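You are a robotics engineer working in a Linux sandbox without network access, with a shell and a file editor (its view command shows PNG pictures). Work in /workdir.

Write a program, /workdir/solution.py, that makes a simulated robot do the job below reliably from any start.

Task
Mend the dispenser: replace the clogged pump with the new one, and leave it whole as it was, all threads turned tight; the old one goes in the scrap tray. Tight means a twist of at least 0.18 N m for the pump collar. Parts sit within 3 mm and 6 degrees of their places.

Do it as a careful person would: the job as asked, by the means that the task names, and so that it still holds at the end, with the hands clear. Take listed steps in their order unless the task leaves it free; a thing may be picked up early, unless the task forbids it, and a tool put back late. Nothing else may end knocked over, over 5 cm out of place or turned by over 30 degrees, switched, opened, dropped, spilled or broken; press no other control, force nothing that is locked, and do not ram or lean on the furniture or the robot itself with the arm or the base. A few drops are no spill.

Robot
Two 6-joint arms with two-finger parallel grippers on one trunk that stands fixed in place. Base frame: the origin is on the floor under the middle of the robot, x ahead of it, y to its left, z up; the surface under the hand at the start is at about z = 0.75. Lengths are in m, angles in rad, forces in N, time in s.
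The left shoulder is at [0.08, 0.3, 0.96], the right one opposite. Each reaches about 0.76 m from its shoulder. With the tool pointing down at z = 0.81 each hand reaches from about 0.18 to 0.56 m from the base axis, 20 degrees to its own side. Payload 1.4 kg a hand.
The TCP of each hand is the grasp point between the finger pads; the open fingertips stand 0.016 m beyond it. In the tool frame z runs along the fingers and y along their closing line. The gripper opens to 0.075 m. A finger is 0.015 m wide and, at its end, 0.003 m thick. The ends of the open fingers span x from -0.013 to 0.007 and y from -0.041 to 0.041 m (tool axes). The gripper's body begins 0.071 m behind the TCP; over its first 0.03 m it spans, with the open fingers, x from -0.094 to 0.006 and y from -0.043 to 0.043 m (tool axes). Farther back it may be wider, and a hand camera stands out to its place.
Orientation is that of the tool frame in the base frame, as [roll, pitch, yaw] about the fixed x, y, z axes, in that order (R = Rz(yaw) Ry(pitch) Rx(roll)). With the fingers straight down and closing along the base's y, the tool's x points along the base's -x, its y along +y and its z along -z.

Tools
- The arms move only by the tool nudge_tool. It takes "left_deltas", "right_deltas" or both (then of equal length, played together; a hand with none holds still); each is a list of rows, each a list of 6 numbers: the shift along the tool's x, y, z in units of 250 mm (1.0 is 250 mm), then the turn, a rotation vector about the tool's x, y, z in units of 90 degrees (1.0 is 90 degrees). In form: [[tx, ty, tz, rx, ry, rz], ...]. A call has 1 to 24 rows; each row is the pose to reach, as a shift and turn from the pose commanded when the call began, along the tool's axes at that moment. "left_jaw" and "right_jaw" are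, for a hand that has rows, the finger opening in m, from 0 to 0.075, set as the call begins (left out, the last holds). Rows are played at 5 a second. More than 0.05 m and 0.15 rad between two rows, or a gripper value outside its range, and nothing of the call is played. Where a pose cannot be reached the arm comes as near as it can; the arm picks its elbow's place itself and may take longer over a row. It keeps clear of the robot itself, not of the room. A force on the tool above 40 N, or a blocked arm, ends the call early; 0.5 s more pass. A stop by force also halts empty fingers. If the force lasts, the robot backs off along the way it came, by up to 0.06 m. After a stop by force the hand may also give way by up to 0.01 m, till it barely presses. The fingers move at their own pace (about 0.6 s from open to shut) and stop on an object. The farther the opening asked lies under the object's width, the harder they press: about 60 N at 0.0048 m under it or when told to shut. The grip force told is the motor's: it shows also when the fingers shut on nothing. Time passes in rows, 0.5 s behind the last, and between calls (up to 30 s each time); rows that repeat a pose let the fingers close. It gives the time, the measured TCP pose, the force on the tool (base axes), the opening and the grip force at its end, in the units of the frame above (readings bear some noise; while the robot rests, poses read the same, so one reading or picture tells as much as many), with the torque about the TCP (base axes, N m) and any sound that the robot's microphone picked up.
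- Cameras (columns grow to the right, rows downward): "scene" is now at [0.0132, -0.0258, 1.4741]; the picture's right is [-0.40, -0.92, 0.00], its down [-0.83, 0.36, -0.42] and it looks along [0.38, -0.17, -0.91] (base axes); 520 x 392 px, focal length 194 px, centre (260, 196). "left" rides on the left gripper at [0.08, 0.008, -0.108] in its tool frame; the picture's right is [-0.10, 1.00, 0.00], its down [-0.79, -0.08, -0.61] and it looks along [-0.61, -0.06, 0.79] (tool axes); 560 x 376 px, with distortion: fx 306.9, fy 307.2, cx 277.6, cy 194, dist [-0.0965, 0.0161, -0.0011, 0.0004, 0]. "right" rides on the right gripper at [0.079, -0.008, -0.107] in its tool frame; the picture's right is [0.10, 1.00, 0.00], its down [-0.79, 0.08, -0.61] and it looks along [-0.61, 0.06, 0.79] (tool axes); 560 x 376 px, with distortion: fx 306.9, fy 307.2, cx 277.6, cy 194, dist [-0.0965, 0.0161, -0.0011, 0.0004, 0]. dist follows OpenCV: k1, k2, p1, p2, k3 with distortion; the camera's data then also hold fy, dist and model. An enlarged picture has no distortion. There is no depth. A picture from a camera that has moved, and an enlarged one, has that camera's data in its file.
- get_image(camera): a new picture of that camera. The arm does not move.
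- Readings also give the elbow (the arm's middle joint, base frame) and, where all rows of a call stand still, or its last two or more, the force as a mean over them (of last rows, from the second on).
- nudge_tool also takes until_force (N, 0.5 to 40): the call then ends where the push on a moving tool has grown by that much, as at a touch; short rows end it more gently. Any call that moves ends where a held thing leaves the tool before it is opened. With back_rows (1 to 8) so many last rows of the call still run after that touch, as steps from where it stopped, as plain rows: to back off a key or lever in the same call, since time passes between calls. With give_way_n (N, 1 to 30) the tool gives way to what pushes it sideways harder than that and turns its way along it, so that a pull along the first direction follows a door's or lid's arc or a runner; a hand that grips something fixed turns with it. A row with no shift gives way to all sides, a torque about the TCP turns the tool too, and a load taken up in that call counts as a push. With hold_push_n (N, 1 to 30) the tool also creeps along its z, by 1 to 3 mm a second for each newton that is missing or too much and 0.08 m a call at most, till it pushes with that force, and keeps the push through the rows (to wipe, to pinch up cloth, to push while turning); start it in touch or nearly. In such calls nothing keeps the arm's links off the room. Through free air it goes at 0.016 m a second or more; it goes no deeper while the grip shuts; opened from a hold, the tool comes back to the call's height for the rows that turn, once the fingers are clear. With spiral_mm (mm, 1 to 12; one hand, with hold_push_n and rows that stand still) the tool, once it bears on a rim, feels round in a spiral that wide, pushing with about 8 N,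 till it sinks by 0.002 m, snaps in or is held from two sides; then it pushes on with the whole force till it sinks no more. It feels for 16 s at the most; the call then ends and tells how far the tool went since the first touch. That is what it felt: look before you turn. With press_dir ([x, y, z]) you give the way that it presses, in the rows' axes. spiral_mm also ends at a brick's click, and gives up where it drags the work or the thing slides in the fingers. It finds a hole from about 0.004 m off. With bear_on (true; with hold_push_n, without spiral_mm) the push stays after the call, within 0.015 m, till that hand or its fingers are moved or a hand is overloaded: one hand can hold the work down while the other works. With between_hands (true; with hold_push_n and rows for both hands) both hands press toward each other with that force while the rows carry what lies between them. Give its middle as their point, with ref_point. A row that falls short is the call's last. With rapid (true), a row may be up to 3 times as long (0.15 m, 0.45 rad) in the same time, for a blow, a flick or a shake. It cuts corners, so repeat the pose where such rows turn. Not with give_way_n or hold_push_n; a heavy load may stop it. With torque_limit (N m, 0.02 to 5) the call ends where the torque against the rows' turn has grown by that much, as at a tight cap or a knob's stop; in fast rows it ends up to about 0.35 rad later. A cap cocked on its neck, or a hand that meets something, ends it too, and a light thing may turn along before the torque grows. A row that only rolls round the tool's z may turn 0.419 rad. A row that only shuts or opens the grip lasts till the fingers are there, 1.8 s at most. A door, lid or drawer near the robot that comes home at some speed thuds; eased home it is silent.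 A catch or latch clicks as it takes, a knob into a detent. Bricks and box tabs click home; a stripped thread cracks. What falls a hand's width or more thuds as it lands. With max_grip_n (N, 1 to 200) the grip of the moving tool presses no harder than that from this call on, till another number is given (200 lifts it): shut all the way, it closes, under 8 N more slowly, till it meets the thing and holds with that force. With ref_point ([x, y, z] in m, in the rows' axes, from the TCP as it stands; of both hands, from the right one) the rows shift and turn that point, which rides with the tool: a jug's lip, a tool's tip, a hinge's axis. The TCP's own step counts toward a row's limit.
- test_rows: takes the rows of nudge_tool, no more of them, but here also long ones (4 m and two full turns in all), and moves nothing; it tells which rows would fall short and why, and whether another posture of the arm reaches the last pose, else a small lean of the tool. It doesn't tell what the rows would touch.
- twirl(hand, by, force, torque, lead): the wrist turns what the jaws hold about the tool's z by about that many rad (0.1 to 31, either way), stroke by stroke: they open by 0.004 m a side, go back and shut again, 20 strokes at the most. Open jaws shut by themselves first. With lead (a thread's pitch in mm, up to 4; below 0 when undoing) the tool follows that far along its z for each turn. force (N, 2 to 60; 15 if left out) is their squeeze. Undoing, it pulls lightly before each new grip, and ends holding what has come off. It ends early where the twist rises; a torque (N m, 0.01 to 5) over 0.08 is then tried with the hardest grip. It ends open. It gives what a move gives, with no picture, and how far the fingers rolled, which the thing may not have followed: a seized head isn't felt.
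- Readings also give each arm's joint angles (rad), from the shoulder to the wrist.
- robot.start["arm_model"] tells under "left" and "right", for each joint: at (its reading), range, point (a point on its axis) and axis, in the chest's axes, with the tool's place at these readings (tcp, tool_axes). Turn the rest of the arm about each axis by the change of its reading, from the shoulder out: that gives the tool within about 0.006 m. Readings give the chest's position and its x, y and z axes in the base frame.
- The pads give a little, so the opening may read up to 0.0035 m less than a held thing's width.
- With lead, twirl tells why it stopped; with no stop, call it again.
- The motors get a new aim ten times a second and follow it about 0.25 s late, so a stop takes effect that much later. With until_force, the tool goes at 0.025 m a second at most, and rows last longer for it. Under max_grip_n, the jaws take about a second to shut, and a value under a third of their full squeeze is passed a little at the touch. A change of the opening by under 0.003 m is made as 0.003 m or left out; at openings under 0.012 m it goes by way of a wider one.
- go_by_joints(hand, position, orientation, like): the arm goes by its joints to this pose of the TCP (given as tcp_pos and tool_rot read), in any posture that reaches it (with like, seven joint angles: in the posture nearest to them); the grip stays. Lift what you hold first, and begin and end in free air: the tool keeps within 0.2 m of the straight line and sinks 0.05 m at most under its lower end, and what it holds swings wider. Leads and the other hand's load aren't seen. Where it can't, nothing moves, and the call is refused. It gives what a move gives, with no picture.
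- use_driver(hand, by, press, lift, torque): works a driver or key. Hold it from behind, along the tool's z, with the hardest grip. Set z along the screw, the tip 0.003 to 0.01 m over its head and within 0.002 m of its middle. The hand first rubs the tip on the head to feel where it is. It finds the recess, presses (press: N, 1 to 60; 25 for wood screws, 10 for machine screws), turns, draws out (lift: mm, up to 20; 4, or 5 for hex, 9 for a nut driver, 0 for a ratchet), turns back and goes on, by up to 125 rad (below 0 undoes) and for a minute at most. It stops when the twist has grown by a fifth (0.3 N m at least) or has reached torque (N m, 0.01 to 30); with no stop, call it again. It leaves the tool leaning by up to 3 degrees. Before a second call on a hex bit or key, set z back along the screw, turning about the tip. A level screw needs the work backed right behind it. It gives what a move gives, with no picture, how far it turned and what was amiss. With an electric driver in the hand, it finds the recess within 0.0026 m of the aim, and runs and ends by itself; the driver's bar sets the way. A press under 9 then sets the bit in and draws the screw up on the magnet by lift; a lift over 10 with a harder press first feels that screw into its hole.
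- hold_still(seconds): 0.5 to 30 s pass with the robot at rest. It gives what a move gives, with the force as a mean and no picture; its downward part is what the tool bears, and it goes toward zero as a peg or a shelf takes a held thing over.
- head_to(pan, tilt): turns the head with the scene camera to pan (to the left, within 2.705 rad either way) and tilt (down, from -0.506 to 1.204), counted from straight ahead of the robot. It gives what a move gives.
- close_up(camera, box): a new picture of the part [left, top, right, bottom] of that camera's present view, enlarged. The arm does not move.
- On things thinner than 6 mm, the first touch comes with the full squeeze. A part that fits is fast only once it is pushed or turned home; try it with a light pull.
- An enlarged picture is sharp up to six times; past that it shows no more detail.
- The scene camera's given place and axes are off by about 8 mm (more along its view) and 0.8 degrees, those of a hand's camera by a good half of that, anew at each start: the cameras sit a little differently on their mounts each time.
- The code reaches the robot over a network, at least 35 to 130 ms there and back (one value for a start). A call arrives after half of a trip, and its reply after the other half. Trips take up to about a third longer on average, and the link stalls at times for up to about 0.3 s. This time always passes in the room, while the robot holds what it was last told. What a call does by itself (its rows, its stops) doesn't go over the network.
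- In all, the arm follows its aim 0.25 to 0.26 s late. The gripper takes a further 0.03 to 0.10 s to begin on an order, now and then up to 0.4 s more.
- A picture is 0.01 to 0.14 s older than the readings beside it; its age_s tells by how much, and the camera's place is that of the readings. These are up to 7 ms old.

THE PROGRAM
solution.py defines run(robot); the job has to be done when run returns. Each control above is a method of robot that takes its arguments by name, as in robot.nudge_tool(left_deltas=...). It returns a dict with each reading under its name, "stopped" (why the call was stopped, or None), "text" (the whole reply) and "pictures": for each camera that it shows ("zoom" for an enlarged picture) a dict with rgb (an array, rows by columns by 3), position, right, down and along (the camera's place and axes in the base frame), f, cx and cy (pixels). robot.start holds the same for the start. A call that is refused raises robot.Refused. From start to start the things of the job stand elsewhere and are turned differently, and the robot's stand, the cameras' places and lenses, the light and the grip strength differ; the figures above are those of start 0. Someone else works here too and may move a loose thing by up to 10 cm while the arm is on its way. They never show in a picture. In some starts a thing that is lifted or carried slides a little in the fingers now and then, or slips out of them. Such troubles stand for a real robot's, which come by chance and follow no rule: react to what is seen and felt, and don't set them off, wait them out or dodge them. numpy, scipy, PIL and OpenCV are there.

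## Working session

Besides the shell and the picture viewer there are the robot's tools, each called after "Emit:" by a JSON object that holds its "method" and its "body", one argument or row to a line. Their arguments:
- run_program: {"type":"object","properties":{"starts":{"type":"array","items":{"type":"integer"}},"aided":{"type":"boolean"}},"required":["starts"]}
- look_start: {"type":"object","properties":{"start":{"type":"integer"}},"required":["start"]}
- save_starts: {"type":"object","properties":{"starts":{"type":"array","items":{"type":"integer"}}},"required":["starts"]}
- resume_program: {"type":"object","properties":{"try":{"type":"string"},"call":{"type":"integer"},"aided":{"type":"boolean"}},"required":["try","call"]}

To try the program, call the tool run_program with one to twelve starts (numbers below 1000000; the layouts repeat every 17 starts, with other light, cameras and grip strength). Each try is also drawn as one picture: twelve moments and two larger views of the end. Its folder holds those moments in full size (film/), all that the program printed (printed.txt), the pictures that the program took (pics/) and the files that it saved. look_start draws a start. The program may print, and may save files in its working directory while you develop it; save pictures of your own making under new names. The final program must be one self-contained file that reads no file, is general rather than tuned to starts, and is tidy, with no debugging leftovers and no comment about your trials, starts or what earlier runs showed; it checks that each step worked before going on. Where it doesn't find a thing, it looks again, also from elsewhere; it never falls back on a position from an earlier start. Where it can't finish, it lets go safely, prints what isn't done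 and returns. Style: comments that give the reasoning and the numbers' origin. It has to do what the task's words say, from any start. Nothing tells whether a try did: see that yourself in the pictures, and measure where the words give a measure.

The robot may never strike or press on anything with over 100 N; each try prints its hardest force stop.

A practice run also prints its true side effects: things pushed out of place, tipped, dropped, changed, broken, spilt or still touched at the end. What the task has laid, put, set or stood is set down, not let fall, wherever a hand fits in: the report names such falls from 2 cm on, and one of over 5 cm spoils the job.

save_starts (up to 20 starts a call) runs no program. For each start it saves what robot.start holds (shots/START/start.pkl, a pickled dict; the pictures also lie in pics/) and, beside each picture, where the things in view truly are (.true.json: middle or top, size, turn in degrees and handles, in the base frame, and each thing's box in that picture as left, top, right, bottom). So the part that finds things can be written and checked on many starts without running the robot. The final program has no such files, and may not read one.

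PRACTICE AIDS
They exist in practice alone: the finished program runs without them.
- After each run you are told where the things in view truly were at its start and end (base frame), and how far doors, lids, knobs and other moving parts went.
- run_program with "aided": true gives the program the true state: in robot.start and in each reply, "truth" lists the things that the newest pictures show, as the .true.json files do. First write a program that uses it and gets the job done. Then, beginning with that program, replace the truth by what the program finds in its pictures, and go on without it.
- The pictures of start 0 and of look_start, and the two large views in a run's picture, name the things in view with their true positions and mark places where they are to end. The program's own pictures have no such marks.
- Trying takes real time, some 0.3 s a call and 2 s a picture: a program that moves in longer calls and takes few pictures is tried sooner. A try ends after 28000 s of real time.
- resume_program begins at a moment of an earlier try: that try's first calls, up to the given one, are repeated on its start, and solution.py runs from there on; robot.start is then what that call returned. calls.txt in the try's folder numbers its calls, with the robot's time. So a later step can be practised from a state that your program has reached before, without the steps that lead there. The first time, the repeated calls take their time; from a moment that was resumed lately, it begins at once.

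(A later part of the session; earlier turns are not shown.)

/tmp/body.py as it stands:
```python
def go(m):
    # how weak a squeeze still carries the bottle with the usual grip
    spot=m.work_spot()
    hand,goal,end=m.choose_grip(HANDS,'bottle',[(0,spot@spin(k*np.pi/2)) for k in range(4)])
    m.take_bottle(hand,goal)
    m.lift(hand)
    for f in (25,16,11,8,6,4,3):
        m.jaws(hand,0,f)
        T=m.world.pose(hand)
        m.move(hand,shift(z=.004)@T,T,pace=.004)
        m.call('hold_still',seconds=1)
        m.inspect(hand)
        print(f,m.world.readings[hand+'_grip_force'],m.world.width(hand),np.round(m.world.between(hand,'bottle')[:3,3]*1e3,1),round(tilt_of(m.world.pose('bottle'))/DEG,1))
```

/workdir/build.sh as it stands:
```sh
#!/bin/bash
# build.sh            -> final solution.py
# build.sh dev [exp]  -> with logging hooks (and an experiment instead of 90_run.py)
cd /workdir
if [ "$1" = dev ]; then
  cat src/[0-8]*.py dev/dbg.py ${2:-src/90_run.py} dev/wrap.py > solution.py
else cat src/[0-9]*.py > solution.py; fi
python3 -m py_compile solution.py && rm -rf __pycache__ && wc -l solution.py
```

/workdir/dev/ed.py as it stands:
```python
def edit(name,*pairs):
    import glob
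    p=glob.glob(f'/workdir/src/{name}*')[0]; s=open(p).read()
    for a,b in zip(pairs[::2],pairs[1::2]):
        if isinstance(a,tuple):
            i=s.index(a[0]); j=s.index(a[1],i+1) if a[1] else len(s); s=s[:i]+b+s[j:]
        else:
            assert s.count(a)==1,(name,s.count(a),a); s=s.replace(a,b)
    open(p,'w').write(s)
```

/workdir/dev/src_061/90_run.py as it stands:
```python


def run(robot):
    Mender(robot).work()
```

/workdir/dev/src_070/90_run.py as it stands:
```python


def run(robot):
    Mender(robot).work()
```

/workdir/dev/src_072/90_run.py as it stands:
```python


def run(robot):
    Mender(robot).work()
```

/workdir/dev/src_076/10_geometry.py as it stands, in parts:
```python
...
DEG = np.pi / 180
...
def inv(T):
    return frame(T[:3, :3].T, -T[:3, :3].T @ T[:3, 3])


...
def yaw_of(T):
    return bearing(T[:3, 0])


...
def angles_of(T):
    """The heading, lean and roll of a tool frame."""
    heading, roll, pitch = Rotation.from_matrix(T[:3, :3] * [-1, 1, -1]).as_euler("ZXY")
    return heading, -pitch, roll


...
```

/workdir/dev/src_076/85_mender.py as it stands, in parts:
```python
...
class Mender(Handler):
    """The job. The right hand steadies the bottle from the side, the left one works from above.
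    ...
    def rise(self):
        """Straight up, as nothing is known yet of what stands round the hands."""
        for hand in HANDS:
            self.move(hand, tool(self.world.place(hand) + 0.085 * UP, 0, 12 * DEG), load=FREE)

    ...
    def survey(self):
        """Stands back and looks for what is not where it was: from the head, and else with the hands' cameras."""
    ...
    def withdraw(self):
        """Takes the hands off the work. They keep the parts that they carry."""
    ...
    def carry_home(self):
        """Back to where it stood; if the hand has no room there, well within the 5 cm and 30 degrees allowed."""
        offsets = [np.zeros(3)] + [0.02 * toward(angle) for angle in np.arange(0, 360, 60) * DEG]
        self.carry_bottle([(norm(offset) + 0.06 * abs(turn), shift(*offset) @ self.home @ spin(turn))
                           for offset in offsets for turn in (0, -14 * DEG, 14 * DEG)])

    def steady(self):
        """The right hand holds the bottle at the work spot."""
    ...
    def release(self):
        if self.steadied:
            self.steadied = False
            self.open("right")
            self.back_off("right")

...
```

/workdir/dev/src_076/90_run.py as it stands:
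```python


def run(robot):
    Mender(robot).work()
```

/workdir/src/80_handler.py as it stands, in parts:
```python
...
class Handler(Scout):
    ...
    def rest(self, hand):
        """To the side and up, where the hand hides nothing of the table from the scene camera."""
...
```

```bash
cd /workdir/dev; cat > /tmp/e.py <<'E'
from ed import edit
edit('80', '''                             (hand, goal, end)) for more, end in ends or [(0, T)]]
''', '''                             (hand, goal, end)) for more, end in ends or [(0, T)]
                            if lean >= 0 or abs(yaw_of(end @ inv(T))) < 60 * DEG]  # leaning back, it can't turn far
''')
edit('85', '''        if hand == "left":
            self.rest(hand)

    def carry_to''', '''        if hand == "left" or angles_of(goal)[1] < 0:  # else it is at hand to steady the bottle
            self.rest(hand)

    def carry_to''')
E
PYTHONPATH=. python3 /tmp/e.py; OMP_NUM_THREADS=1 python3 mc2.py 34,59; cat dbg.py wrap.py resume.py | head -120
```

```text
seed 34 layout 0 {'bottle': (0.294, 0.084, 137), 'spares': (0.407, 0.219, 36), 'scrap': (0.361, -0.345, 92)}
the dispenser is mended
   44 s
seed 59 layout 8 {'bottle': (0.294, 0.11, -141), 'spares': (0.393, 0.25, 1), 'scrap': (0.356, -0.357, 114)}
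the dispenser is mended
   49 s
import pickle,copy,sys,traceback
np.set_printoptions(precision=2,suppress=True,linewidth=170)
TN={'bottle':'hand wash dispenser','cover':'dust cover','head':'pump head','collar':'pump collar','old pump':'clogged pump','new pump':'new pump','spares':'green spares tray','scrap':'scrap tray'}
def truth_pose(t): return standing(t['centre'],t['yaw']*DEG,t['foot_top_z'][0])
def drawfit(view,fit,text='',sc=1):
    im=cv2.resize(view.rgb,None,fx=sc,fy=sc,interpolation=cv2.INTER_CUBIC)
    if hasattr(fit,'marks'):
        for u,g in zip(fit.where,fit.good): cv2.circle(im,tuple(int(round(v)) for v in (u+.5)*sc-.5),1,(0,255,0) if g else (255,0,255),-1)
    cv2.putText(im,text,(3,im.shape[0]-6),0,0.42,(255,255,0),1,cv2.LINE_AA)
    return im
def tile(ims,cols,out='/workdir/m.png'):
    h=max(i.shape[0] for i in ims);w=max(i.shape[1] for i in ims)
    W=np.zeros((h*((len(ims)+cols-1)//cols),w*cols,3),np.uint8)
    for k,i in enumerate(ims): W[h*(k//cols):h*(k//cols)+i.shape[0],w*(k%cols):w*(k%cols)+i.shape[1]]=i
    cv2.imwrite(out,W[...,::-1])
_Fit_init=Fit.__init__
def _fi(self,view,bodies,scene,z,*a,**k):
    _Fit_init(self,view,bodies,scene,z,*a,**k)
    if hasattr(self,'marks'): self.where=self.marks.pixels(scene(self.z)[0])
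Fit.__init__=_fi
def shares(fit): return ' '.join('%s %.2f/%d'%(n,fit.share[n],fit.gain[n]) for n in fit.share)
class Log:
    """dev only: logs every call, and world + picture at each match."""
    lines=[]; looks=[]; calls=[]; truth={}; n=0; pic=None; tag=''
    @classmethod
    def say(c,*a):
        c.lines.append(' '.join(str(x) for x in a)); open('log.txt','w').write('\n'.join(c.lines)+'\n')
    @classmethod
    def save(c): pickle.dump(c.states,open('states.pkl','wb')); pickle.dump(c.looks,open('looks.pkl','wb')); pickle.dump(c.calls,open('calls.pkl','wb'))
def extra(r): return ' | '.join(l for l in r['text'].split('\n') if l.strip() and not any(l.startswith(k) for k in('t:','left_','right_','chest','head pan','left joints','right joints','truth')))[:400]
if 'Rig' in globals():
    _call=Rig.call
    def _c(self,name,**kw):
        r=_call(self,name,**kw); Log.n+=1
        Log.calls.append((name,kw,{a:b for a,b in r.items() if a not in('pictures','arm_model')}))
        if r.get('truth'):
            for t in r['truth']: Log.truth[t['name']]=dict(t,n=Log.n)
        for k,p in (r.get('pictures') or {}).items():
            Log.pic=dict({a:b for a,b in p.items() if a!='rgb'},file='%03d_%s.png'%(Log.n,k))
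        if name not in("get_image","close_up","test_rows"):
            h=kw.get('hand') or ('right' if 'right_deltas' in kw else 'left')
            o={k:(np.round(v,3).tolist() if not isinstance(v,(str,bool)) else v) for k,v in kw.items() if 'deltas' not in k and k!='hand'}
            d=kw.get(h+'_deltas')
            if h+'_tcp_pos' in r:
                Log.say(' #%d t%.0f %s %s'%(Log.n,r['t'],name[:5],h[0]),'' if d is None else '%dx%s'%(len(d),np.round(np.array(d[-1])*[250,250,250,90,90,90],1).tolist()),o or '','p',np.round(self.world.place(h)*1e3,1).tolist(),'F',r[h+'_contact_force'],'Mz',r[h+'_moment'][2],'w %.1f g %.0f'%(r[h+'_width']*1e3,r[h+'_grip_force']),extra(r))
        return r
    Rig.call=_c
    _match=World.match
    def _m(self,camera,view,names,*a,**k):
        st={k_:copy.deepcopy(v) for k_,v in self.__dict__.items() if k_ not in('chains','readings')}
        st['readings']={a_:b for a_,b in self.readings.items() if a_ not in('pictures','truth','arm_model','text')}
        if Log.pic and sum(e['n']==Log.n for e in Log.looks[-8:])<6: Log.looks.append(dict(n=Log.n,tag=Log.tag,camera=camera,names=list(names),pic=Log.pic,state=st,truth=dict(Log.truth)))
        fit,basis=_match(self,camera,view,names,*a,**k)
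        if Log.pic: Log.say(' #%d look %s x%.1f z2 %.0f'%(Log.n,camera,view.f/307,fit.z@fit.z),shares(fit))
        return fit,basis
    World.match=_m
def tell(rig,*names):
    for n in names:
        t=Log.truth.get(TN[n]); s='    = %s'%n
        if n in rig.world.things:
            T=rig.world.pose(n); s+=' est %s yaw %.0f tilt %.1f'%(np.round(T[:3,3]*1e3,1).tolist(),yaw_of(T)/DEG,tilt_of(T)/DEG)
        if t: s+=' TRUE(#%d) %s z %s yaw %s tilt %s'%(t['n'],t['centre'],t['foot_top_z'],t['yaw'],t['tilt'])
        Log.say(s)

def state_of(m):
    w={k:v for k,v in m.world.__dict__.items() if k not in('chains','readings')}
    w['chains']={h:c.__dict__ for h,c in m.world.chains.items()}
    w['readings']={a:b for a,b in m.world.readings.items() if a not in('pictures','truth','arm_model','text')}
    own={k:v for k,v in m.__dict__.items() if k not in('robot','world','space','lenses','rise','survey')}
    return dict(world=w,own=own,bumps=m.space.bumps,maps=(m.space.to_edge.astype(np.float16),m.space.to_clutter.astype(np.float16)),lenses={c:(v.f,v.centre,v.size) for c,v in m.lenses.items()},n=Log.n)
def restore(robot,S):
    m=Mender.__new__(Mender); m.robot=robot; m.fallen=set(); m.__dict__.update(S['own']); w=m.world=World.__new__(World); w.__dict__.update(S['world']); w.chains={}
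    for h,d in S['world']['chains'].items(): w.chains[h]=Chain.__new__(Chain); w.chains[h].__dict__.update(d)
    m.space=Space(w); m.space.charted=True; m.space.bumps=list(S.get("bumps",[])); m.space.to_edge,m.space.to_clutter=[a.astype(float) for a in S['maps']]; m.lenses={}
    for c,(f,ce,si) in S['lenses'].items(): v=m.lenses[c]=View.__new__(View); v.f,v.centre,v.size=f,ce,si
    Log.base=S['n']+S.get('base',0)
    return m
Log.states={}; Log.base=0; Log.depth=0
def _step(name):
    f=getattr(Mender,name)
    def g(self,*a,**k):
        if name=='steady' and self.steadied or name=='release' and not self.steadied: return f(self,*a,**k)
        label=name+' '+' '.join(x for x in a if isinstance(x,str))
        Log.say('>>',label,'@%d'%Log.n,'t%.0f'%self.world.readings.get('t',0)); Log.states.setdefault(Log.n,pickle.dumps(dict(state_of(self),base=Log.base)))
        if name=='withdraw': Log.say('!! TROUBLE',sys.exc_info()[1],[(t.name,t.lineno) for t in traceback.extract_tb(sys.exc_info()[2])if t.name not in('g','_c')][2:])
        r=f(self,*a,**k)
        if name in('survey',): tell(self,'bottle','spares','scrap')
        if name in('carry_bottle','steady'): tell(self,'bottle')
        if name in('sits_right','take_off','repark','find_attitude'): tell(self,a[0])
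        if name=='locate': tell(self,a[2])
        if name=='find_nozzle': tell(self,'head','bottle')
        return r
    setattr(Mender,name,g)
if 'Mender' in globals():
    for _n in('survey','carry_bottle','steady','take_off','park','scrap_old_pump','put_on','screw_on','release','fetch','way_on','withdraw','sits_right','set_down','unscrew','find_nozzle','aim_nozzle','make_room','find_attitude','repark','let_go','locate'):
        if hasattr(Mender,_n): _step(_n)

if 'Mender' in globals():
    _put=World.put
    def _p(self,name,parent,T,sigma):
        if sigma is World.SEATED and name in self.things and self.parent(name)=='bottle' and Log.n: Log.say('SEATED',name,untwist(inv(T)@self.between('bottle',name))*[1e3,1e3,1e3,57,57,57])
        _put(self,name,parent,T,sigma)
    World.put=_p
if 'Mender' in globals():
    _lower=Rig.lower
    def _l(self,hand,goal,*a,**k):
        r=_lower(self,hand,goal,*a,**k); Log.say('LOWER %.1f'%(r*1e3)); return r
    Rig.lower=_l
_run=run
def run(robot):
    try: _run(robot)
    except Exception:
        import traceback; Log.say(traceback.format_exc()); print(traceback.format_exc()[-600:])
    finally: Log.save()
# resume.py RUN N [body.py]: dev build that goes on from the state saved at call N of RUN
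import sys,pickle,glob,base64,zlib,subprocess
d=sorted(glob.glob(f'/workdir/runs/{sys.argv[1]}*'))[0]; S=pickle.load(open(d+'/states.pkl','rb'))[int(sys.argv[2])]
body=open(sys.argv[3]).read() if len(sys.argv)>3 else 'def go(m):\n    m.rise=lambda:0; s=m.survey\n    def first(): m.survey=s\n    m.survey=first; m.work()\n'
open('/workdir/dev/_resume.py','w').write(f"\nimport base64,zlib\nSTATE=pickle.loads(zlib.decompress(base64.b64decode({base64.b64encode(zlib.compress(S))!r})))\n{body}\ndef run(robot): go(restore(robot,STATE))\n")
subprocess.run(['/workdir/build.sh','dev','dev/_resume.py']); s=pickle.loads(S); print(d.split('/')[-1],'call',s['n']+s['base'])
```

```bash
cd /workdir; cat > dev/exp_back.py <<'E'
_ways=ways_to_take
def ways_to_take(name,T,anyhow): return [w for w in _ways(name,T,anyhow) if w[2]<0 or name!='bottle']
def run(robot):
    m=Mender(robot); m.rise(); m.survey()
    for k in range(2):
        try:
            m.steady(); m.release(); m.rest('right'); break
        except Trouble as e: print('T',e); m.withdraw(); m.survey()
    for k in range(2):
        try:
            m.carry_home(); m.rest('right'); break
        except Trouble as e: print('T',e); m.withdraw(); m.survey()
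E
./build.sh dev dev/exp_back.py
```

```text
2543 solution.py
```

Emit:
{"method": "run_program", "body": {
  "starts": [7,8,16,0],
  "aided": true
}}

```text
start 7: the program ran to its end; ended at 50 s after 39 calls; force stops 0; side effects: none; picture: runs/077_start7/film.png
truly, at the start (base frame, m): hand wash dispenser middle [0.3, 0.167, 0.81], turned -66.0 degrees; new pump middle [0.397, 0.393, 0.826], turned -59.0 degrees; pump head middle [0.296, 0.165, 0.904], turned -66.0 degrees; pump collar middle [0.3, 0.167, 0.867], turned -66.0 degrees; dust cover middle [0.3, 0.167, 0.884], turned -66.0 degrees; disp scrap top [0.347, -0.179, 0.754], turned -85.0 degrees; green spares tray middle [0.397, 0.393, 0.793], turned -59.0 degrees; scrap tray middle [0.347, -0.179, 0.759], turned -85.0 degrees; leaflet middle [0.648, 0.222, 0.883], turned -92.0 degrees; crumpled wet wipe middle [0.594, -0.176, 0.762], its own corners [[0.528, -0.137, 0.778], [0.56, -0.213, 0.753], [0.63, -0.23, 0.77], [0.619, -0.133, 0.753]], 54% lying open; fresh wet wipe middle [0.64, -0.291, 0.76], its own corners [[0.564, -0.272, 0.76], [0.565, -0.31, 0.76], [0.715, -0.31, 0.76], [0.714, -0.272, 0.76]], 65% lying open; pack of wet wipes middle [0.64, -0.292, 0.759]; plastic basket middle [0.673, -0.243, 0.788], turned -90.0 degrees; dish cloth middle [0.543, -0.592, 0.751], its own corners [[0.448, -0.493, 0.751], [0.443, -0.681, 0.751], [0.631, -0.688, 0.751], [0.637, -0.5, 0.751]], 100% lying open; folded wet wipe middle [0.708, -0.17, 0.755], its own corners [[0.675, -0.132, 0.753], [0.674, -0.132, 0.753], [0.675, -0.133, 0.754], [0.676, -0.132, 0.754]], 27% lying open; elbow rub bottle middle [0.801, 0.171, 0.815], turned -94.0 degrees
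truly, at the end (base frame, m): hand wash dispenser middle [0.3, 0.167, 0.81], turned -66.0 degrees; new pump middle [0.397, 0.393, 0.826], turned -59.0 degrees; pump head middle [0.296, 0.165, 0.904], turned -66.0 degrees; pump collar middle [0.3, 0.167, 0.867], turned -66.0 degrees; dust cover middle [0.3, 0.167, 0.884], turned -66.0 degrees; clogged pump middle [0.3, 0.167, 0.839], turned -66.0 degrees; disp scrap top [0.347, -0.179, 0.754], turned -85.0 degrees; green spares tray middle [0.397, 0.393, 0.793], turned -59.0 degrees; scrap tray middle [0.347, -0.179, 0.759], turned -85.0 degrees; dish cloth middle [0.543, -0.592, 0.751], its own corners [[0.448, -0.493, 0.751], [0.443, -0.681, 0.751], [0.631, -0.688, 0.751], [0.637, -0.5, 0.751]], 100% lying open
T there is no room to take the bottle
T there is no room to take the bottle
Traceback (most recent call last):
  File "solution.py", line 2540, in run
    try: _run(robot)
         ~~~~^^^^^^^
  File "solution.py", line 2536, in run
    m.carry_home(); m.rest('right'); break
    ~~~~~~~~~~~~^^
  File "solution.py", line 1953, in carry_home
    self.carry_bottle([(norm(offset) + 0.06 * abs(turn), shift(*offset) @ self.home @ spin(turn))
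                                                         ~~~~~~~~~~~~~~~^~~~~~~~~~~
ValueError: matmul: Input operand 1 does not have enough dimensions (has 0, gufunc core with signature (n?,k),(k,m?)->(n?,m?) requires 1)

start 8: the program ran to its end; ended at 260 s after 155 calls; force stops 0; side effects: none; picture: runs/077_start8/film.png
truly, at the start (base frame, m): hand wash dispenser middle [0.341, -0.074, 0.81], turned -81.0 degrees; new pump middle [0.409, 0.167, 0.826], turned -57.0 degrees; pump head middle [0.337, -0.074, 0.904], turned -81.0 degrees; pump collar middle [0.341, -0.074, 0.867], turned -81.0 degrees; dust cover middle [0.341, -0.074, 0.884], turned -81.0 degrees; disp scrap top [0.332, -0.357, 0.754], turned -88.0 degrees; scrap tray middle [0.332, -0.357, 0.759], turned -88.0 degrees; green spares tray middle [0.409, 0.167, 0.793], turned -57.0 degrees; crumpled wet wipe middle [0.594, -0.326, 0.762], its own corners [[0.528, -0.287, 0.778], [0.56, -0.363, 0.753], [0.63, -0.38, 0.77], [0.619, -0.283, 0.753]], 54% lying open; pack of wet wipes middle [0.64, -0.442, 0.759]; plastic basket middle [0.673, -0.393, 0.788], turned -90.0 degrees; leaflet middle [0.643, 0.093, 0.883], turned -84.0 degrees; folded wet wipe middle [0.708, -0.32, 0.755], its own corners [[0.675, -0.282, 0.753], [0.674, -0.282, 0.753], [0.675, -0.283, 0.754], [0.676, -0.282, 0.754]], 27% lying open
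truly, at the end (base frame, m): hand wash dispenser middle [0.348, -0.069, 0.81], turned -83.0 degrees; new pump middle [0.409, 0.167, 0.826], turned -57.0 degrees; pump head middle [0.344, -0.069, 0.904], turned -83.0 degrees; pump collar middle [0.348, -0.069, 0.867], turned -83.0 degrees; dust cover middle [0.348, -0.069, 0.884], turned -83.0 degrees; disp scrap top [0.332, -0.357, 0.754], turned -88.0 degrees; scrap tray middle [0.332, -0.357, 0.759], turned -88.0 degrees; green spares tray middle [0.409, 0.167, 0.793], turned -57.0 degrees; crumpled wet wipe middle [0.594, -0.326, 0.762], its own corners [[0.528, -0.287, 0.778], [0.56, -0.363, 0.753], [0.63, -0.38, 0.77], [0.619, -0.283, 0.753]], 54% lying open; fresh wet wipe middle [0.64, -0.441, 0.76], its own corners [[0.564, -0.422, 0.76], [0.565, -0.46, 0.76], [0.715, -0.46, 0.76], [0.714, -0.422, 0.76]], 65% lying open; pack of wet wipes middle [0.64, -0.442, 0.759]

start 16: the program ran to its end; ended at 50 s after 39 calls; force stops 0; side effects: none; picture: runs/077_start16/film.png
truly, at the start (base frame, m): hand wash dispenser middle [0.364, 0.158, 0.81], turned -74.0 degrees; new pump middle [0.429, 0.296, 0.826], turned -56.0 degrees; pump head middle [0.36, 0.157, 0.904], turned -74.0 degrees; pump collar middle [0.364, 0.158, 0.867], turned -74.0 degrees; dust cover middle [0.364, 0.158, 0.884], turned -74.0 degrees; clogged pump middle [0.364, 0.158, 0.839], turned -74.0 degrees; disp scrap top [0.381, -0.265, 0.754], turned -72.0 degrees; green spares tray middle [0.429, 0.296, 0.793], turned -56.0 degrees; scrap tray middle [0.381, -0.265, 0.759], turned -72.0 degrees; crumpled wet wipe middle [0.594, -0.276, 0.762], its own corners [[0.528, -0.237, 0.778], [0.56, -0.313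, 0.753], [0.63, -0.33, 0.77], [0.619, -0.233, 0.753]], 54% lying open; fresh wet wipe middle [0.64, -0.391, 0.76], its own corners [[0.564, -0.372, 0.76], [0.565, -0.41, 0.76], [0.715, -0.41, 0.76], [0.714, -0.372, 0.76]], 65% lying open; pack of wet wipes middle [0.64, -0.392, 0.759]; leaflet middle [0.624, 0.113, 0.883], turned -90.0 degrees; plastic basket middle [0.673, -0.343, 0.788], turned -90.0 degrees; folded wet wipe middle [0.708, -0.27, 0.755], its own corners [[0.675, -0.232, 0.753], [0.674, -0.232, 0.753], [0.675, -0.233, 0.754], [0.676, -0.232, 0.754]], 27% lying open; dish cloth middle [0.543, -0.692, 0.751], its own corners [[0.448, -0.593, 0.751], [0.443, -0.781, 0.751], [0.631, -0.788, 0.751], [0.637, -0.6, 0.751]], 100% lying open
truly, at the end (base frame, m): hand wash dispenser middle [0.364, 0.158, 0.81], turned -74.0 degrees; new pump middle [0.429, 0.296, 0.826], turned -56.0 degrees; pump head middle [0.36, 0.157, 0.904], turned -74.0 degrees; pump collar middle [0.364, 0.158, 0.867], turned -74.0 degrees; dust cover middle [0.364, 0.158, 0.884], turned -74.0 degrees; clogged pump middle [0.364, 0.158, 0.839], turned -74.0 degrees; disp scrap top [0.381, -0.265, 0.754], turned -72.0 degrees; scrap tray middle [0.381, -0.265, 0.759], turned -72.0 degrees; green spares tray middle [0.429, 0.296, 0.793], turned -56.0 degrees; crumpled wet wipe middle [0.594, -0.276, 0.762], its own corners [[0.528, -0.237, 0.778], [0.56, -0.313, 0.753], [0.63, -0.33, 0.77], [0.619, -0.233, 0.753]], 54% lying open; fresh wet wipe middle [0.64, -0.391, 0.76], its own corners [[0.564, -0.372, 0.76], [0.565, -0.41, 0.76], [0.715, -0.41, 0.76], [0.714, -0.372, 0.76]], 65% lying open; pack of wet wipes middle [0.64, -0.392, 0.759]
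T there is no room to take the bottle
T there is no room to take the bottle
Traceback (most recent call last):
  File "solution.py", line 2540, in run
    try: _run(robot)
         ~~~~^^^^^^^
  File "solution.py", line 2536, in run
    m.carry_home(); m.rest('right'); break
    ~~~~~~~~~~~~^^
  File "solution.py", line 1953, in carry_home
    self.carry_bottle([(norm(offset) + 0.06 * abs(turn), shift(*offset) @ self.home @ spin(turn))
                                                         ~~~~~~~~~~~~~~~^~~~~~~~~~~
ValueError: matmul: Input operand 1 does not have enough dimensions (has 0, gufunc core with signature (n?,k),(k,m?)->(n?,m?) requires 1)

start 0: the program ran to its end; ended at 308 s after 187 calls; force stops 0; side effects: disp bottle is still touched; picture: runs/077_start0/film.png
truly, at the start (base frame, m): hand wash dispenser middle [0.384, -0.127, 0.81], turned -57.0 degrees; new pump middle [0.422, 0.195, 0.826], turned -82.0 degrees; pump head middle [0.38, -0.129, 0.904], turned -57.0 degrees; pump collar middle [0.384, -0.127, 0.867], turned -57.0 degrees; dust cover middle [0.384, -0.127, 0.884], turned -57.0 degrees; disp scrap top [0.345, -0.354, 0.754], turned -127.0 degrees; scrap tray middle [0.345, -0.354, 0.759], turned -127.0 degrees; green spares tray middle [0.422, 0.195, 0.793], turned -82.0 degrees; crumpled wet wipe middle [0.594, -0.326, 0.762], its own corners [[0.528, -0.287, 0.778], [0.56, -0.363, 0.753], [0.63, -0.38, 0.77], [0.619, -0.283, 0.753]], 54% lying open; pack of wet wipes middle [0.64, -0.442, 0.759]; plastic basket middle [0.673, -0.393, 0.788], turned -90.0 degrees; folded wet wipe middle [0.708, -0.32, 0.755], its own corners [[0.675, -0.282, 0.753], [0.674, -0.282, 0.753], [0.675, -0.283,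 0.754], [0.676, -0.282, 0.754]], 27% lying open; leaflet middle [0.634, -0.027, 0.883], turned -85.0 degrees
truly, at the end (base frame, m): hand wash dispenser middle [0.384, -0.123, 0.811], turned -60.0 degrees; new pump middle [0.422, 0.195, 0.826], turned -82.0 degrees; pump head middle [0.38, -0.125, 0.904], turned -63.0 degrees; pump collar middle [0.384, -0.123, 0.868], turned -60.0 degrees; dust cover middle [0.384, -0.123, 0.884], turned -60.0 degrees; scrap tray middle [0.345, -0.354, 0.759], turned -127.0 degrees; leaflet middle [0.634, -0.027, 0.883], turned -85.0 degrees; green spares tray middle [0.422, 0.195, 0.793], turned -82.0 degrees; folded wet wipe middle [0.708, -0.32, 0.755], its own corners [[0.675, -0.282, 0.753], [0.674, -0.282, 0.753], [0.675, -0.283, 0.754], [0.676, -0.282, 0.754]], 27% lying open; plastic basket middle [0.673, -0.393, 0.788], turned -90.0 degrees; fresh wet wipe middle [0.64, -0.441, 0.76], its own corners [[0.564, -0.422, 0.76], [0.565, -0.46, 0.76], [0.715, -0.46, 0.76], [0.714, -0.422, 0.76]], 65% lying open; pack of wet wipes middle [0.64, -0.442, 0.759]
T the right hand has no free way
T the bottle is not where it was
ost recent call last):
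  File "solution.py", line 2540, in run
    try: _run(robot)
         ~~~~^^^^^^^
  File "solution.py", line 2537, in run
    except Trouble as e: print('T',e); m.withdraw(); m.survey()
                                                     ~~~~~~~~^^
  File "solution.py", line 2503, in g
    r=f(self,*a,**k)
  File "solution.py", line 1758, in survey
    self.rest(hand)
    ~~~~~~~~~^^^^^^
  File "solution.py", line 1515, in rest
    raise Trouble(f"the {hand} hand is not clear of the {self.fingers_at[hand]}")
<run_path>.Trouble: the right hand is not clear of the bottle
```

```bash
cd /workdir; cut -c1-210 runs/077_start0/log.txt | sed -n '/>> carry_bottle/,$p' | grep -v "^ #[0-9]* t[0-9]* nudge . 1x" | head -150
```

```text
>> carry_bottle  @19 t30
 #20 t44 nudge r 20x[34.0, 305.6, 66.0, 3.1, 36.3, 26.8] {'right_jaw': 0.075} p [407.3, -155.8, 927.7] F [-1.4, -0.6, -0.5] Mz 0.02 w 75.0 g 0 
 #21 look right x1.3 z2 3 bottle 0.52/14 old pump 0.00/0 collar 0.87/23 head 0.58/21 cover 0.78/24
 #21 look right x1.3 z2 3 bottle 0.52/14 old pump 0.00/0 collar 0.87/23 head 0.58/21 cover 0.80/25
 #21 look right x1.3 z2 3 bottle 0.52/14 old pump 0.00/0 collar 0.87/23 head 0.57/21 cover 0.80/25
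 #21 look right x1.3 z2 1 bottle 0.14/-13 old pump 0.00/0 collar 0.83/23 head 0.63/23 cover 0.99/36
 #21 look right x1.3 z2 1 bottle 0.22/-11 old pump 0.00/0 collar 0.79/22 head 0.64/24 cover 0.99/36
 #21 look right x1.3 z2 3 bottle 0.48/10 old pump 0.00/0 collar 0.84/22 head 0.68/28 cover 0.99/36
 #21 look right x1.3 z2 1 bottle 0.52/13 old pump 0.00/0 collar 0.91/24 head 0.64/26 cover 0.98/36
 #21 look right x1.3 z2 3 bottle 0.44/8 old pump 0.00/0 collar 0.85/23 head 0.72/30 cover 0.99/36
 #21 look right x1.3 z2 1 bottle 0.18/-10 old pump 0.00/0 collar 0.84/23 head 0.64/24 cover 0.99/37
 #22 t52 nudge r 6x[1.4, -9.8, 56.1, 1.6, 3.4, 0.8] {'right_jaw': 0.075} p [403.7, -149.3, 875.1] F [-0.1, -0.2, 0.1] Mz -0.01 w 75.0 g 0 
 #23 look right x1.1 z2 3 bottle 0.52/11 old pump 0.00/0 collar 0.69/19 head 0.44/8 cover 0.86/40
 #23 look right x1.1 z2 1 bottle 0.68/18 old pump 0.00/0 collar 0.69/19 head 0.47/10 cover 0.84/39
 #24 t54 nudge r 3x[-7.5, 6.0, 16.1, -0.5, 12.8, -0.5]  p [408.3, -147.1, 854.5] F [-3.2, 0.0, 0.6] Mz -0.02 w 75.0 g 0 
 #25 look right x1.9 z2 3 bottle 0.20/-22 old pump 0.00/0 collar 0.56/19 head 0.41/14 cover 0.99/55
 #25 look right x1.9 z2 1 bottle 0.13/-31 old pump 0.00/0 collar 0.54/18 head 0.68/65 cover 0.49/12
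 #25 look right x1.9 z2 2 bottle 0.20/-21 old pump 0.00/0 collar 0.65/24 head 0.70/69 cover 0.42/6
 #27 t59 nudge r 2x[-0.6, -1.1, 7.6, 0.2, 0.0, -0.3]  p [408.2, -147.3, 847.8] F [1.1, 0.5, 0.2] Mz 0.0 w 75.0 g 0 
 #28 t60 nudge r 3x[-0.7, -0.7, 11.8, 0.0, -0.2, 0.2]  p [404.4, -144.6, 836.6] F [-0.1, 0.5, 0.2] Mz 0.02 w 75.0 g 0 
 #29 t61 nudge r 2x[0.0, 0.9, 9.8, -0.0, -0.3, 0.2]  p [403.2, -139.7, 828.1] F [2.5, 0.1, -0.1] Mz -0.02 w 75.0 g 0 
 #30 look right x1.6 z2 3 bottle 0.25/-12 old pump 0.00/0 collar 0.51/12 head 0.46/21 cover 0.82/29
 #30 look right x1.6 z2 1 bottle 0.17/-16 old pump 0.00/0 collar 0.71/25 head 0.62/48 cover 0.46/7
 #30 look right x1.6 z2 1 bottle 0.18/-16 old pump 0.00/0 collar 0.71/24 head 0.65/51 cover 0.46/7
 #35 t69 nudge r 2x[11.6, 1.7, -8.5, -0.7, 2.5, 0.4]  p [401.5, -137.6, 828.5] F [-0.6, 0.2, -3.2] Mz 0.01 w 57.3 g 35 
 #36 t70 nudge r 2x[10.3, -0.3, -17.0, -0.0, -0.0, -0.0]  p [399.4, -138.2, 846.7] F [0.5, -0.6, -4.7] Mz 0.01 w 57.3 g 35 
 #37 t71 nudge r 2x[0.0, 0.0, 0.0, 0.0, 0.0, 0.0]  p [399.5, -138.3, 846.5] F [0.7, -0.8, -4.8] Mz -0.03 w 57.3 g 35 
 #38 look right x1.0 z2 2 bottle 0.44/-1 old pump 0.00/0 collar 0.76/19 head 0.32/0 cover 0.88/42
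 #38 look right x1.0 z2 0 bottle 0.41/-3 old pump 0.00/0 collar 0.77/19 head 0.38/3 cover 0.87/43
 #38 look right x1.0 z2 0 bottle 0.40/-3 old pump 0.00/0 collar 0.77/19 head 0.46/12 cover 0.90/44
 #39 look right x1.0 z2 0 bottle 0.15/-4 old pump 0.12/-2 collar 0.35/0 head 0.19/-4 cover 0.14/-7
 #39 look right x1.0 z2 0 bottle 0.13/-6 old pump 0.32/-2 collar 0.32/-2 head 0.11/-4 cover 0.16/-7
 #39 look right x1.0 z2 0 bottle 0.15/-8 old pump 0.24/-2 collar 0.26/-4 head 0.21/-4 cover 0.18/-6
 #39 look right x1.0 z2 0 bottle 0.12/-13 old pump 0.31/-1 collar 0.20/-5 head 0.18/-6 cover 0.17/-7
 #39 look right x1.0 z2 5 bottle 0.12/-10 old pump 0.00/0 collar 0.10/-7 head 0.26/-7 cover 0.10/-16
 #39 look right x1.0 z2 11 bottle 0.14/-8 old pump 0.00/0 collar 0.23/-3 head 0.24/-9 cover 0.31/-4
 #39 look right x1.0 z2 16 bottle 0.14/-12 old pump 0.00/0 collar 0.43/0 head 0.27/-7 cover 0.12/-15
 #39 look right x1.0 z2 0 bottle 0.12/-15 old pump 0.10/-3 collar 0.08/-11 head 0.08/-7 cover 0.19/-7
 #39 look right x1.0 z2 0 bottle 0.04/-21 old pump 0.00/0 collar 0.17/-5 head 0.00/0 cover 0.11/-5
 #39 look right x1.0 z2 0 bottle 0.05/-20 old pump 0.00/0 collar 0.15/-3 head 0.00/0 cover 0.27/-2
 #39 look right x1.0 z2 0 bottle 0.09/-24 old pump 0.00/0 collar 0.03/-3 head 0.00/0 cover 0.27/0
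 #39 look right x1.0 z2 0 bottle 0.10/-23 old pump 0.00/0 collar 0.32/0 head 0.00/0 cover 0.69/0
>> set_down right @39 t71
 #40 t81 nudge r 2x[22.4, 11.5, 12.1, 0.1, -0.1, -0.1]  p [394.2, -110.3, 848.4] F [-0.1, -0.2, -4.4] Mz 0.04 w 57.3 g 35 
 #41 t82 nudge r 2x[22.4, 11.6, 12.1, 0.1, -0.1, -0.1]  p [389.0, -82.3, 850.1] F [0.8, -0.2, -4.9] Mz 0.04 w 57.0 g 34 
 #42 t83 nudge r 2x[22.4, 11.6, 12.0, 0.1, -0.1, -0.1]  p [385.5, -55.5, 852.8] F [-4.0, -1.3, -4.8] Mz -0.01 w 57.0 g 34 
 #43 t84 nudge r 2x[22.4, 11.7, 12.0, 0.1, -0.1, -0.1]  p [380.7, -26.7, 856.5] F [0.0, 0.9, -4.9] Mz 0.0 w 57.0 g 34 
 #44 t85 nudge r 2x[22.4, 11.7, 11.9, 0.1, -0.1, -0.1]  p [375.8, 0.5, 858.7] F [0.0, -0.1, -4.0] Mz 0.03 w 57.0 g 34 
 #45 t86 nudge r 2x[22.4, 11.7, 11.9, 0.1, -0.1, -0.1]  p [371.9, 29.8, 858.4] F [-3.9, -1.7, -4.2] Mz 0.03 w 57.0 g 34 
 #46 t86 nudge r 2x[22.4, 11.8, 11.8, 0.1, -0.1, -0.1]  p [366.6, 57.8, 859.9] F [-0.6, 0.0, -4.0] Mz 0.0 w 57.0 g 34 
 #47 t88 nudge r 2x[0.0, 0.0, 0.0, 0.0, 0.0, 0.0]  p [367.3, 58.0, 859.6] F [-2.1, -1.1, -4.4] Mz 0.0 w 57.0 g 34 
 #48 look right x1.0 z2 5 bottle 0.15/-11 old pump 0.00/0 collar 0.24/-2 head 0.24/-13 cover 0.40/0
 #48 look right x1.0 z2 1 bottle 0.30/-7 old pump 0.00/0 collar 0.68/14 head 0.56/26 cover 0.87/48
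 #48 look right x1.0 z2 0 bottle 0.12/-14 old pump 0.00/0 collar 0.50/2 head 0.60/31 cover 0.41/6
 #49 look right x1.0 z2 0 bottle 0.14/-4 old pump 0.19/-1 collar 0.37/0 head 0.24/-4 cover 0.19/-7
 #49 look right x1.0 z2 0 bottle 0.12/-6 old pump 0.25/-1 collar 0.21/-4 head 0.26/-3 cover 0.20/-5
 #49 look right x1.0 z2 2 bottle 0.21/-8 old pump 0.25/-1 collar 0.20/-5 head 0.26/-1 cover 0.23/-4
 #49 look right x1.0 z2 0 bottle 0.09/-13 old pump 0.07/-2 collar 0.22/-5 head 0.29/-3 cover 0.31/-2
 #49 look right x1.0 z2 5 bottle 0.13/-8 old pump 0.00/0 collar 0.18/-5 head 0.24/-11 cover 0.24/-7
 #49 look right x1.0 z2 9 bottle 0.18/-8 old pump 0.00/0 collar 0.21/-3 head 0.22/-9 cover 0.17/-11
 #49 look right x1.0 z2 13 bottle 0.12/-13 old pump 0.00/0 collar 0.49/3 head 0.13/-18 cover 0.28/-4
 #49 look right x1.0 z2 0 bottle 0.12/-16 old pump 0.12/-2 collar 0.12/-9 head 0.39/1 cover 0.31/-4
 #49 look right x1.0 z2 8 bottle 0.08/-19 old pump 0.24/0 collar 0.16/-8 head 0.35/1 cover 0.36/0
 #49 look right x1.0 z2 2 bottle 0.16/-15 old pump 0.00/0 collar 0.54/1 head 0.00/0 cover 0.19/-2
 #49 look right x1.0 z2 0 bottle 0.11/-21 old pump 0.00/0 collar 0.07/-4 head 0.00/0 cover 0.33/0
 #49 look right x1.0 z2 0 bottle 0.07/-24 old pump 0.00/0 collar 0.12/-2 head 0.00/0 cover 0.41/0
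 #51 t98 nudge r 2x[-3.1, -0.4, 2.6, 0.0, 0.6, 0.1]  p [370.2, 56.9, 854.3] F [-0.4, -1.5, -3.5] Mz 0.01 w 57.0 g 34 
 #52 t99 nudge r 2x[-1.9, -0.9, 3.5, -0.0, -0.0, -0.1]  p [369.4, 56.3, 851.7] F [-0.1, -0.3, -3.6] Mz -0.04 w 57.0 g 34 
 #54 t100 nudge r 2x[-1.9, 0.4, 3.6, -0.1, -0.4, -0.1]  p [369.3, 57.2, 843.6] F [0.6, 0.3, -3.2] Mz -0.01 w 57.0 g 34 
 #55 t101 nudge r 2x[-2.5, -0.4, 3.1, 0.1, -0.4, 0.0]  p [369.2, 56.2, 838.6] F [1.4, 0.4, -3.5] Mz -0.04 w 57.0 g 34 
 #59 t105 nudge r 2x[-3.8, -0.5, 2.3, 0.4, -0.5, 0.4]  p [370.0, 57.2, 835.0] F [0.3, 0.3, 1.0] Mz 0.01 w 57.0 g 33 
 #60 t106 nudge r 2x[-2.1, -0.9, 3.3, 0.5, -0.6, -0.0]  p [369.3, 58.0, 834.7] F [-1.0, -1.0, 0.5] Mz 0.0 w 57.0 g 34 
 #61 t106 nudge r 2x[-3.0, -0.7, 2.9, 0.3, -0.5, 0.2]  p [369.6, 57.9, 834.4] F [-1.2, -1.0, 2.2] Mz -0.01 w 57.0 g 34 
 #62 t108 nudge r 2x[-2.7, -0.9, 3.0, 0.3, -0.5, 0.2]  p [369.9, 57.6, 834.5] F [-2.0, -2.1, 3.1] Mz -0.03 w 57.0 g 34 
LOWER 2.1
 #63 t108 nudge r 2x[3.2, -0.4, -8.3, -0.5, -0.2, -0.3]  p [370.4, 56.7, 834.4] F [-4.6, -2.8, 1.5] Mz -0.01 w 57.0 g 34 
 #65 t110 nudge r 2x[-10.3, -4.1, 9.5, 1.2, -2.1, 0.6]  p [370.0, 57.0, 833.8] F [0.3, -0.3, 2.7] Mz -0.03 w 57.6 g 7 
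 #67 t112 nudge r 2x[9.4, 3.4, -9.2, -1.2, 1.8, -0.7]  p [369.3, 57.0, 834.4] F [-0.7, -0.5, 0.9] Mz 0.03 w 57.6 g 7 
 #70 look right x1.0 z2 0 bottle 0.25/-9 old pump 0.00/0 collar 0.69/13 head 0.57/27 cover 0.86/47
 #70 look right x1.0 z2 0 bottle 0.27/-8 old pump 0.00/0 collar 0.69/13 head 0.57/27 cover 0.87/48
 #70 look right x1.0 z2 0 bottle 0.25/-9 old pump 0.00/0 collar 0.65/12 head 0.58/27 cover 0.86/47
 #72 t118 nudge r 7x[3.3, -1.2, -40.5, -0.3, 0.6, -0.2]  p [377.3, 44.0, 863.2] F [0.1, -0.1, 0.0] Mz -0.02 w 75.0 g 0 
 #73 look right x1.3 z2 2 bottle 0.24/-13 old pump 0.00/0 collar 0.64/27 head 0.57/26 cover 0.99/47
 #73 look right x1.3 z2 0 bottle 0.25/-13 old pump 0.00/0 collar 0.62/26 head 0.63/33 cover 1.00/47
 #73 look right x1.3 z2 0 bottle 0.23/-13 old pump 0.00/0 collar 0.63/26 head 0.63/32 cover 0.99/47
 #74 t125 nudge r 19x[-214.6, -352.3, -245.4, -2.3, -50.2, -27.6]  p [258.2, -419.0, 998.3] F [-0.5, -0.2, 0.4] Mz -0.01 w 75.0 g 0 
    = bottle est [359.6, 69.6, 750.0] yaw -56 tilt 0.0 TRUE(#74) [0.349, 0.07, 0.81] z [0.75, 0.871] yaw -57.0 tilt 0
 #75 t130 nudge r 22x[215.3, 375.6, 35.5, -29.7, -12.0, -57.0] {'right_jaw': 0.075} p [287.2, 21.3, 905.5] F [-0.4, -0.2, 0.0] Mz -0.06 w 75.0 g 0 
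 #76 look right x1.2 z2 2 bottle 0.83/38 old pump 0.91/5 collar 0.92/12 head 0.76/14 cover 0.67/16
 #77 t132 nudge r 6x[-10.7, 1.0, 56.9, 0.0, -0.7, 0.1] {'right_jaw': 0.075} p [316.8, 39.9, 861.5] F [-1.4, -2.5, -0.3] Mz -0.02 w 75.0 g 0 
 #78 look right x1.0 z2 2 bottle 0.82/40 old pump 0.93/7 collar 0.80/10 head 0.82/10 cover 0.84/15
 #79 t136 nudge r 11x[11.4, 0.7, 26.0, -0.3, -36.9, -1.8]  p [319.7, 44.2, 834.0] F [0.6, 0.5, 0.5] Mz 0.03 w 75.0 g 0 
 #80 look right x1.4 z2 4 bottle 0.90/71 old pump 0.57/1 collar 0.72/9 head 0.93/9 cover 0.95/12
 #83 t138 nudge r 2x[-2.0, -0.9, 8.3, 0.0, -0.2, 0.4]  p [325.7, 47.7, 836.0] F [-0.9, -1.7, 1.0] Mz 0.05 w 75.0 g 0 
 #84 t140 nudge r 3x[3.9, -1.3, 9.9, -0.4, 0.3, -0.2]  p [333.7, 51.1, 828.8] F [-0.2, -0.9, 1.0] Mz -0.02 w 75.0 g 0 
 #85 t141 nudge r 2x[-1.1, 0.1, 9.9, -0.1, -0.0, 0.1]  p [342.8, 57.6, 828.9] F [-0.1, -1.2, 0.9] Mz -0.01 w 75.0 g 0 
 #86 look right x1.2 z2 2 bottle 0.80/66 old pump 1.00/0 collar 0.56/4 head 0.88/8 cover 0.78/10
 #90 t145 nudge r 2x[13.4, -2.2, -3.8, 0.0, 2.6, -1.1]  p [341.7, 55.7, 824.4] F [0.6, 2.1, 0.5] Mz -0.02 w 57.3 g 35 
 #91 t146 nudge r 2x[13.6, -1.9, -3.2, 0.1, 2.6, -1.1]  p [341.3, 55.5, 824.0] F [1.3, 2.8, 3.2] Mz -0.01 w 57.3 g 35 
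 #92 t147 nudge r 2x[13.8, -1.7, -2.6, 0.1, 2.6, -1.1]  p [339.8, 56.0, 824.0] F [1.8, 0.3, 1.7] Mz 0.08 w 57.3 g 36 
 #93 t148 nudge r 2x[7.0, -0.7, -1.0, 0.1, 1.3, -0.5]  p [340.4, 55.4, 823.8] F [-0.1, -0.6, 3.8] Mz 0.03 w 57.3 g 35 
 #95 look right x1.0 z2 1 bottle 0.81/45 old pump 1.00/1 collar 0.48/2 head 0.89/5 cover 0.90/8
    = bottle est [359.9, 68.2, 750.0] yaw -56 tilt 0.0 TRUE(#95) [0.348, 0.07, 0.81] z [0.75, 0.871] yaw -57.0 tilt 0
>> release  @95 t148
 #96 t151 nudge r 9x[-49.7, 5.6, 4.1, -0.5, -8.7, 3.3]  p [340.8, 56.1, 825.9] F [-0.5, -0.4, 0.0] Mz 0.04 w 57.3 g 35 
 #99 t154 nudge r 6x[1.4, 2.2, -39.6, 0.1, 0.0, 0.3]  p [308.7, 35.2, 834.1] F [0.8, 0.3, -0.6] Mz 0.03 w 75.0 g 0 
 #100 t163 nudge r 24x[-63.0, -337.6, -340.5, 46.7, 44.7, 47.6]  p [258.8, -421.4, 1000.6] F [-0.6, 0.3, -0.7] Mz 0.02 w 75.0 g 0 
>> carry_bottle  @101 t164
 #102 t170 nudge r 18x[124.6, 436.9, 48.0, 3.2, 48.0, 28.3] {'right_jaw': 0.075} p [391.7, 18.4, 920.6] F [0.1, 0.3, 0.2] Mz 0.0 w 75.0 g 0 
 #103 look right x1.6 z2 1 bottle 0.46/13 old pump 0.00/0 collar 0.76/23 head 0.94/57 cover 0.79/22
 #103 look right x1.6 z2 0 bottle 0.48/13 old pump 0.00/0 collar 0.77/24 head 0.94/57 cover 0.73/19
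 #103 look right x1.6 z2 0 bottle 0.46/12 old pump 0.00/0 collar 0.76/23 head 0.94/57 cover 0.75/21
 #103 look right x1.6 z2 0 bottle 0.24/-11 old pump 0.00/0 collar 0.72/21 head 0.80/45 cover 0.78/22
 #103 look right x1.6 z2 0 bottle 0.21/-12 old pump 0.00/0 collar 0.68/18 head 0.84/49 cover 0.73/19
 #103 look right x1.6 z2 3 bottle 0.47/13 old pump 0.00/0 collar 0.76/23 head 0.94/57 cover 0.74/20
 #103 look right x1.6 z2 0 bottle 0.47/12 old pump 0.00/0 collar 0.77/24 head 0.94/57 cover 0.71/19
 #103 look right x1.6 z2 3 bottle 0.48/13 old pump 0.00/0 collar 0.80/25 head 0.93/56 cover 0.69/17
 #103 look right x1.6 z2 0 bottle 0.23/-13 old pump 0.00/0 collar 0.72/21 head 0.84/46 cover 0.68/17
 #104 t178 nudge r 6x[-1.2, -0.2, 54.8, 0.0, 0.1, 0.2] {'right_jaw': 0.075} p [378.1, 38.9, 872.6] F [-0.1, 0.3, 0.1] Mz 0.01 w 75.0 g 0 
 #105 look right x1.4 z2 0 bottle 0.25/-13 old pump 0.00/0 collar 0.63/23 head 0.64/33 cover 1.00/45
 #105 look right x1.4 z2 0 bottle 0.31/-11 old pump 0.00/0 collar 0.65/24 head 0.63/32 cover 1.00/45
 #105 look right x1.4 z2 0 bottle 0.31/-11 old pump 0.00/0 collar 0.65/24 head 0.63/32 cover 1.00/45
 #106 t182 nudge r 2x[-0.8, 1.2, 18.5, 0.4, 0.2, 0.4]  p [374.9, 45.4, 855.2] F [3.2, 0.7, 0.3] Mz 0.02 w 75.0 g 0 
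 #107 look right x1.9 z2 2 bottle 0.21/-23 old pump 0.00/0 collar 0.47/16 head 0.50/35 cover 0.99/48
 #107 look right x1.9 z2 1 bottle 0.18/-26 old pump 0.00/0 collar 0.54/20 head 0.91/102 cover 0.46/8
 #107 look right x1.9 z2 0 bottle 0.24/-21 old pump 0.00/0 collar 0.55/21 head 0.50/36 cover 0.99/48
 #109 t186 nudge r 2x[0.9, 0.4, 7.1, -0.0, -0.0, -0.0]  p [370.8, 49.9, 848.4] F [-1.0, -1.2, 1.6] Mz -0.01 w 75.0 g 0 
 #110 t188 nudge r 3x[-2.3, 0.5, 11.7, -0.1, -0.1, -0.0]  p [369.5, 53.9, 838.4] F [0.9, -0.1, 0.8] Mz 0.02 w 75.0 g 0 
 #111 t189 nudge r 3x[-2.0, -0.8, 10.9, -0.0, -0.1, -0.0]  p [365.7, 56.9, 827.2] F [0.0, 1.1, 0.6] Mz -0.02 w 75.0 g 0 
 #112 look right x1.6 z2 1 bottle 0.27/-10 old pump 0.00/0 collar 0.72/23 head 0.67/48 cover 0.49/7
 #112 look right x1.6 z2 1 bottle 0.29/-10 old pump 0.00/0 collar 0.70/22 head 0.65/49 cover 0.47/6
 #112 look right x1.6 z2 0 bottle 0.28/-10 old pump 0.00/0 collar 0.67/21 head 0.63/46 cover 0.51/8
 #115 t195 nudge r 2x[9.9, 4.0, -10.8, -1.3, 2.1, -0.8]  p [366.5, 55.8, 826.5] F [4.0, 1.8, -3.1] Mz 0.01 w 57.3 g 35 
 #116 t196 nudge r 2x[8.4, 1.8, -11.0, -0.6, 1.1, -0.4]  p [366.1, 56.4, 831.0] F [-0.1, -0.9, -5.0] Mz 0.0 w 57.3 g 35 
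 #117 t197 nudge r 2x[6.7, -0.6, -11.5, -0.0, -0.0, -0.0]  p [365.2, 55.5, 842.8] F [1.1, -0.3, -4.6] Mz 0.01 w 57.3 g 35 
 #118 t198 nudge r 2x[0.0, 0.0, 0.0, 0.0, 0.0, 0.0]  p [365.4, 55.5, 843.1] F [0.6, -0.2, -4.7] Mz -0.01 w 57.3 g 35 
 #119 look right x1.0 z2 1 bottle 0.17/-11 old pump 0.00/0 collar 0.79/17 head 0.75/43 cover 0.45/6
 #119 look right x1.0 z2 0 bottle 0.29/-6 old pump 0.00/0 collar 0.69/14 head 0.76/44 cover 0.46/6
 #119 look right x1.0 z2 0 bottle 0.30/-6 old pump 0.00/0 collar 0.68/13 head 0.76/44 cover 0.45/5
 #120 look right x1.0 z2 0 bottle 0.30/-3 old pump 0.12/-2 collar 0.29/-1 head 0.25/-3 cover 0.15/-6
 #120 look right x1.0 z2 1 bottle 0.34/-3 old pump 0.09/-3 collar 0.25/-4 head 0.07/-4 cover 0.16/-6
 #120 look right x1.0 z2 0 bottle 0.14/-10 old pump 0.09/-3 collar 0.36/-3 head 0.04/-4 cover 0.21/-6
 #120 look right x1.0 z2 0 bottle 0.12/-13 old pump 0.35/0 collar 0.15/-9 head 0.11/-5 cover 0.32/-1
 #120 look right x1.0 z2 0 bottle 0.10/-15 old pump 0.00/0 collar 0.15/-10 head 0.15/-15 cover 0.19/-10
 #120 look right x1.0 z2 9 bottle 0.21/-6 old pump 0.00/0 collar 0.27/-4 head 0.33/0 cover 0.23/-10
 #120 look right x1.0 z2 15 bottle 0.17/-12 old pump 0.00/0 collar 0.23/-3 head 0.21/-12 cover 0.25/-7
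 #120 look right x1.0 z2 0 bottle 0.09/-17 old pump 0.18/-2 collar 0.05/-11 head 0.32/0 cover 0.29/-5
 #120 look right x1.0 z2 0 bottle 0.05/-23 old pump 0.00/0 collar 0.14/-4 head 0.00/0 cover 0.18/-3
 #120 look right x1.0 z2 0 bottle 0.06/-19 old pump 0.00/0 collar 0.04/-5 head 0.00/0 cover 0.22/-2
 #120 look right x1.0 z2 0 bottle 0.09/-23 old pump 0.00/0 collar 0.11/-2 head 0.00/0 cover 0.39/0
```

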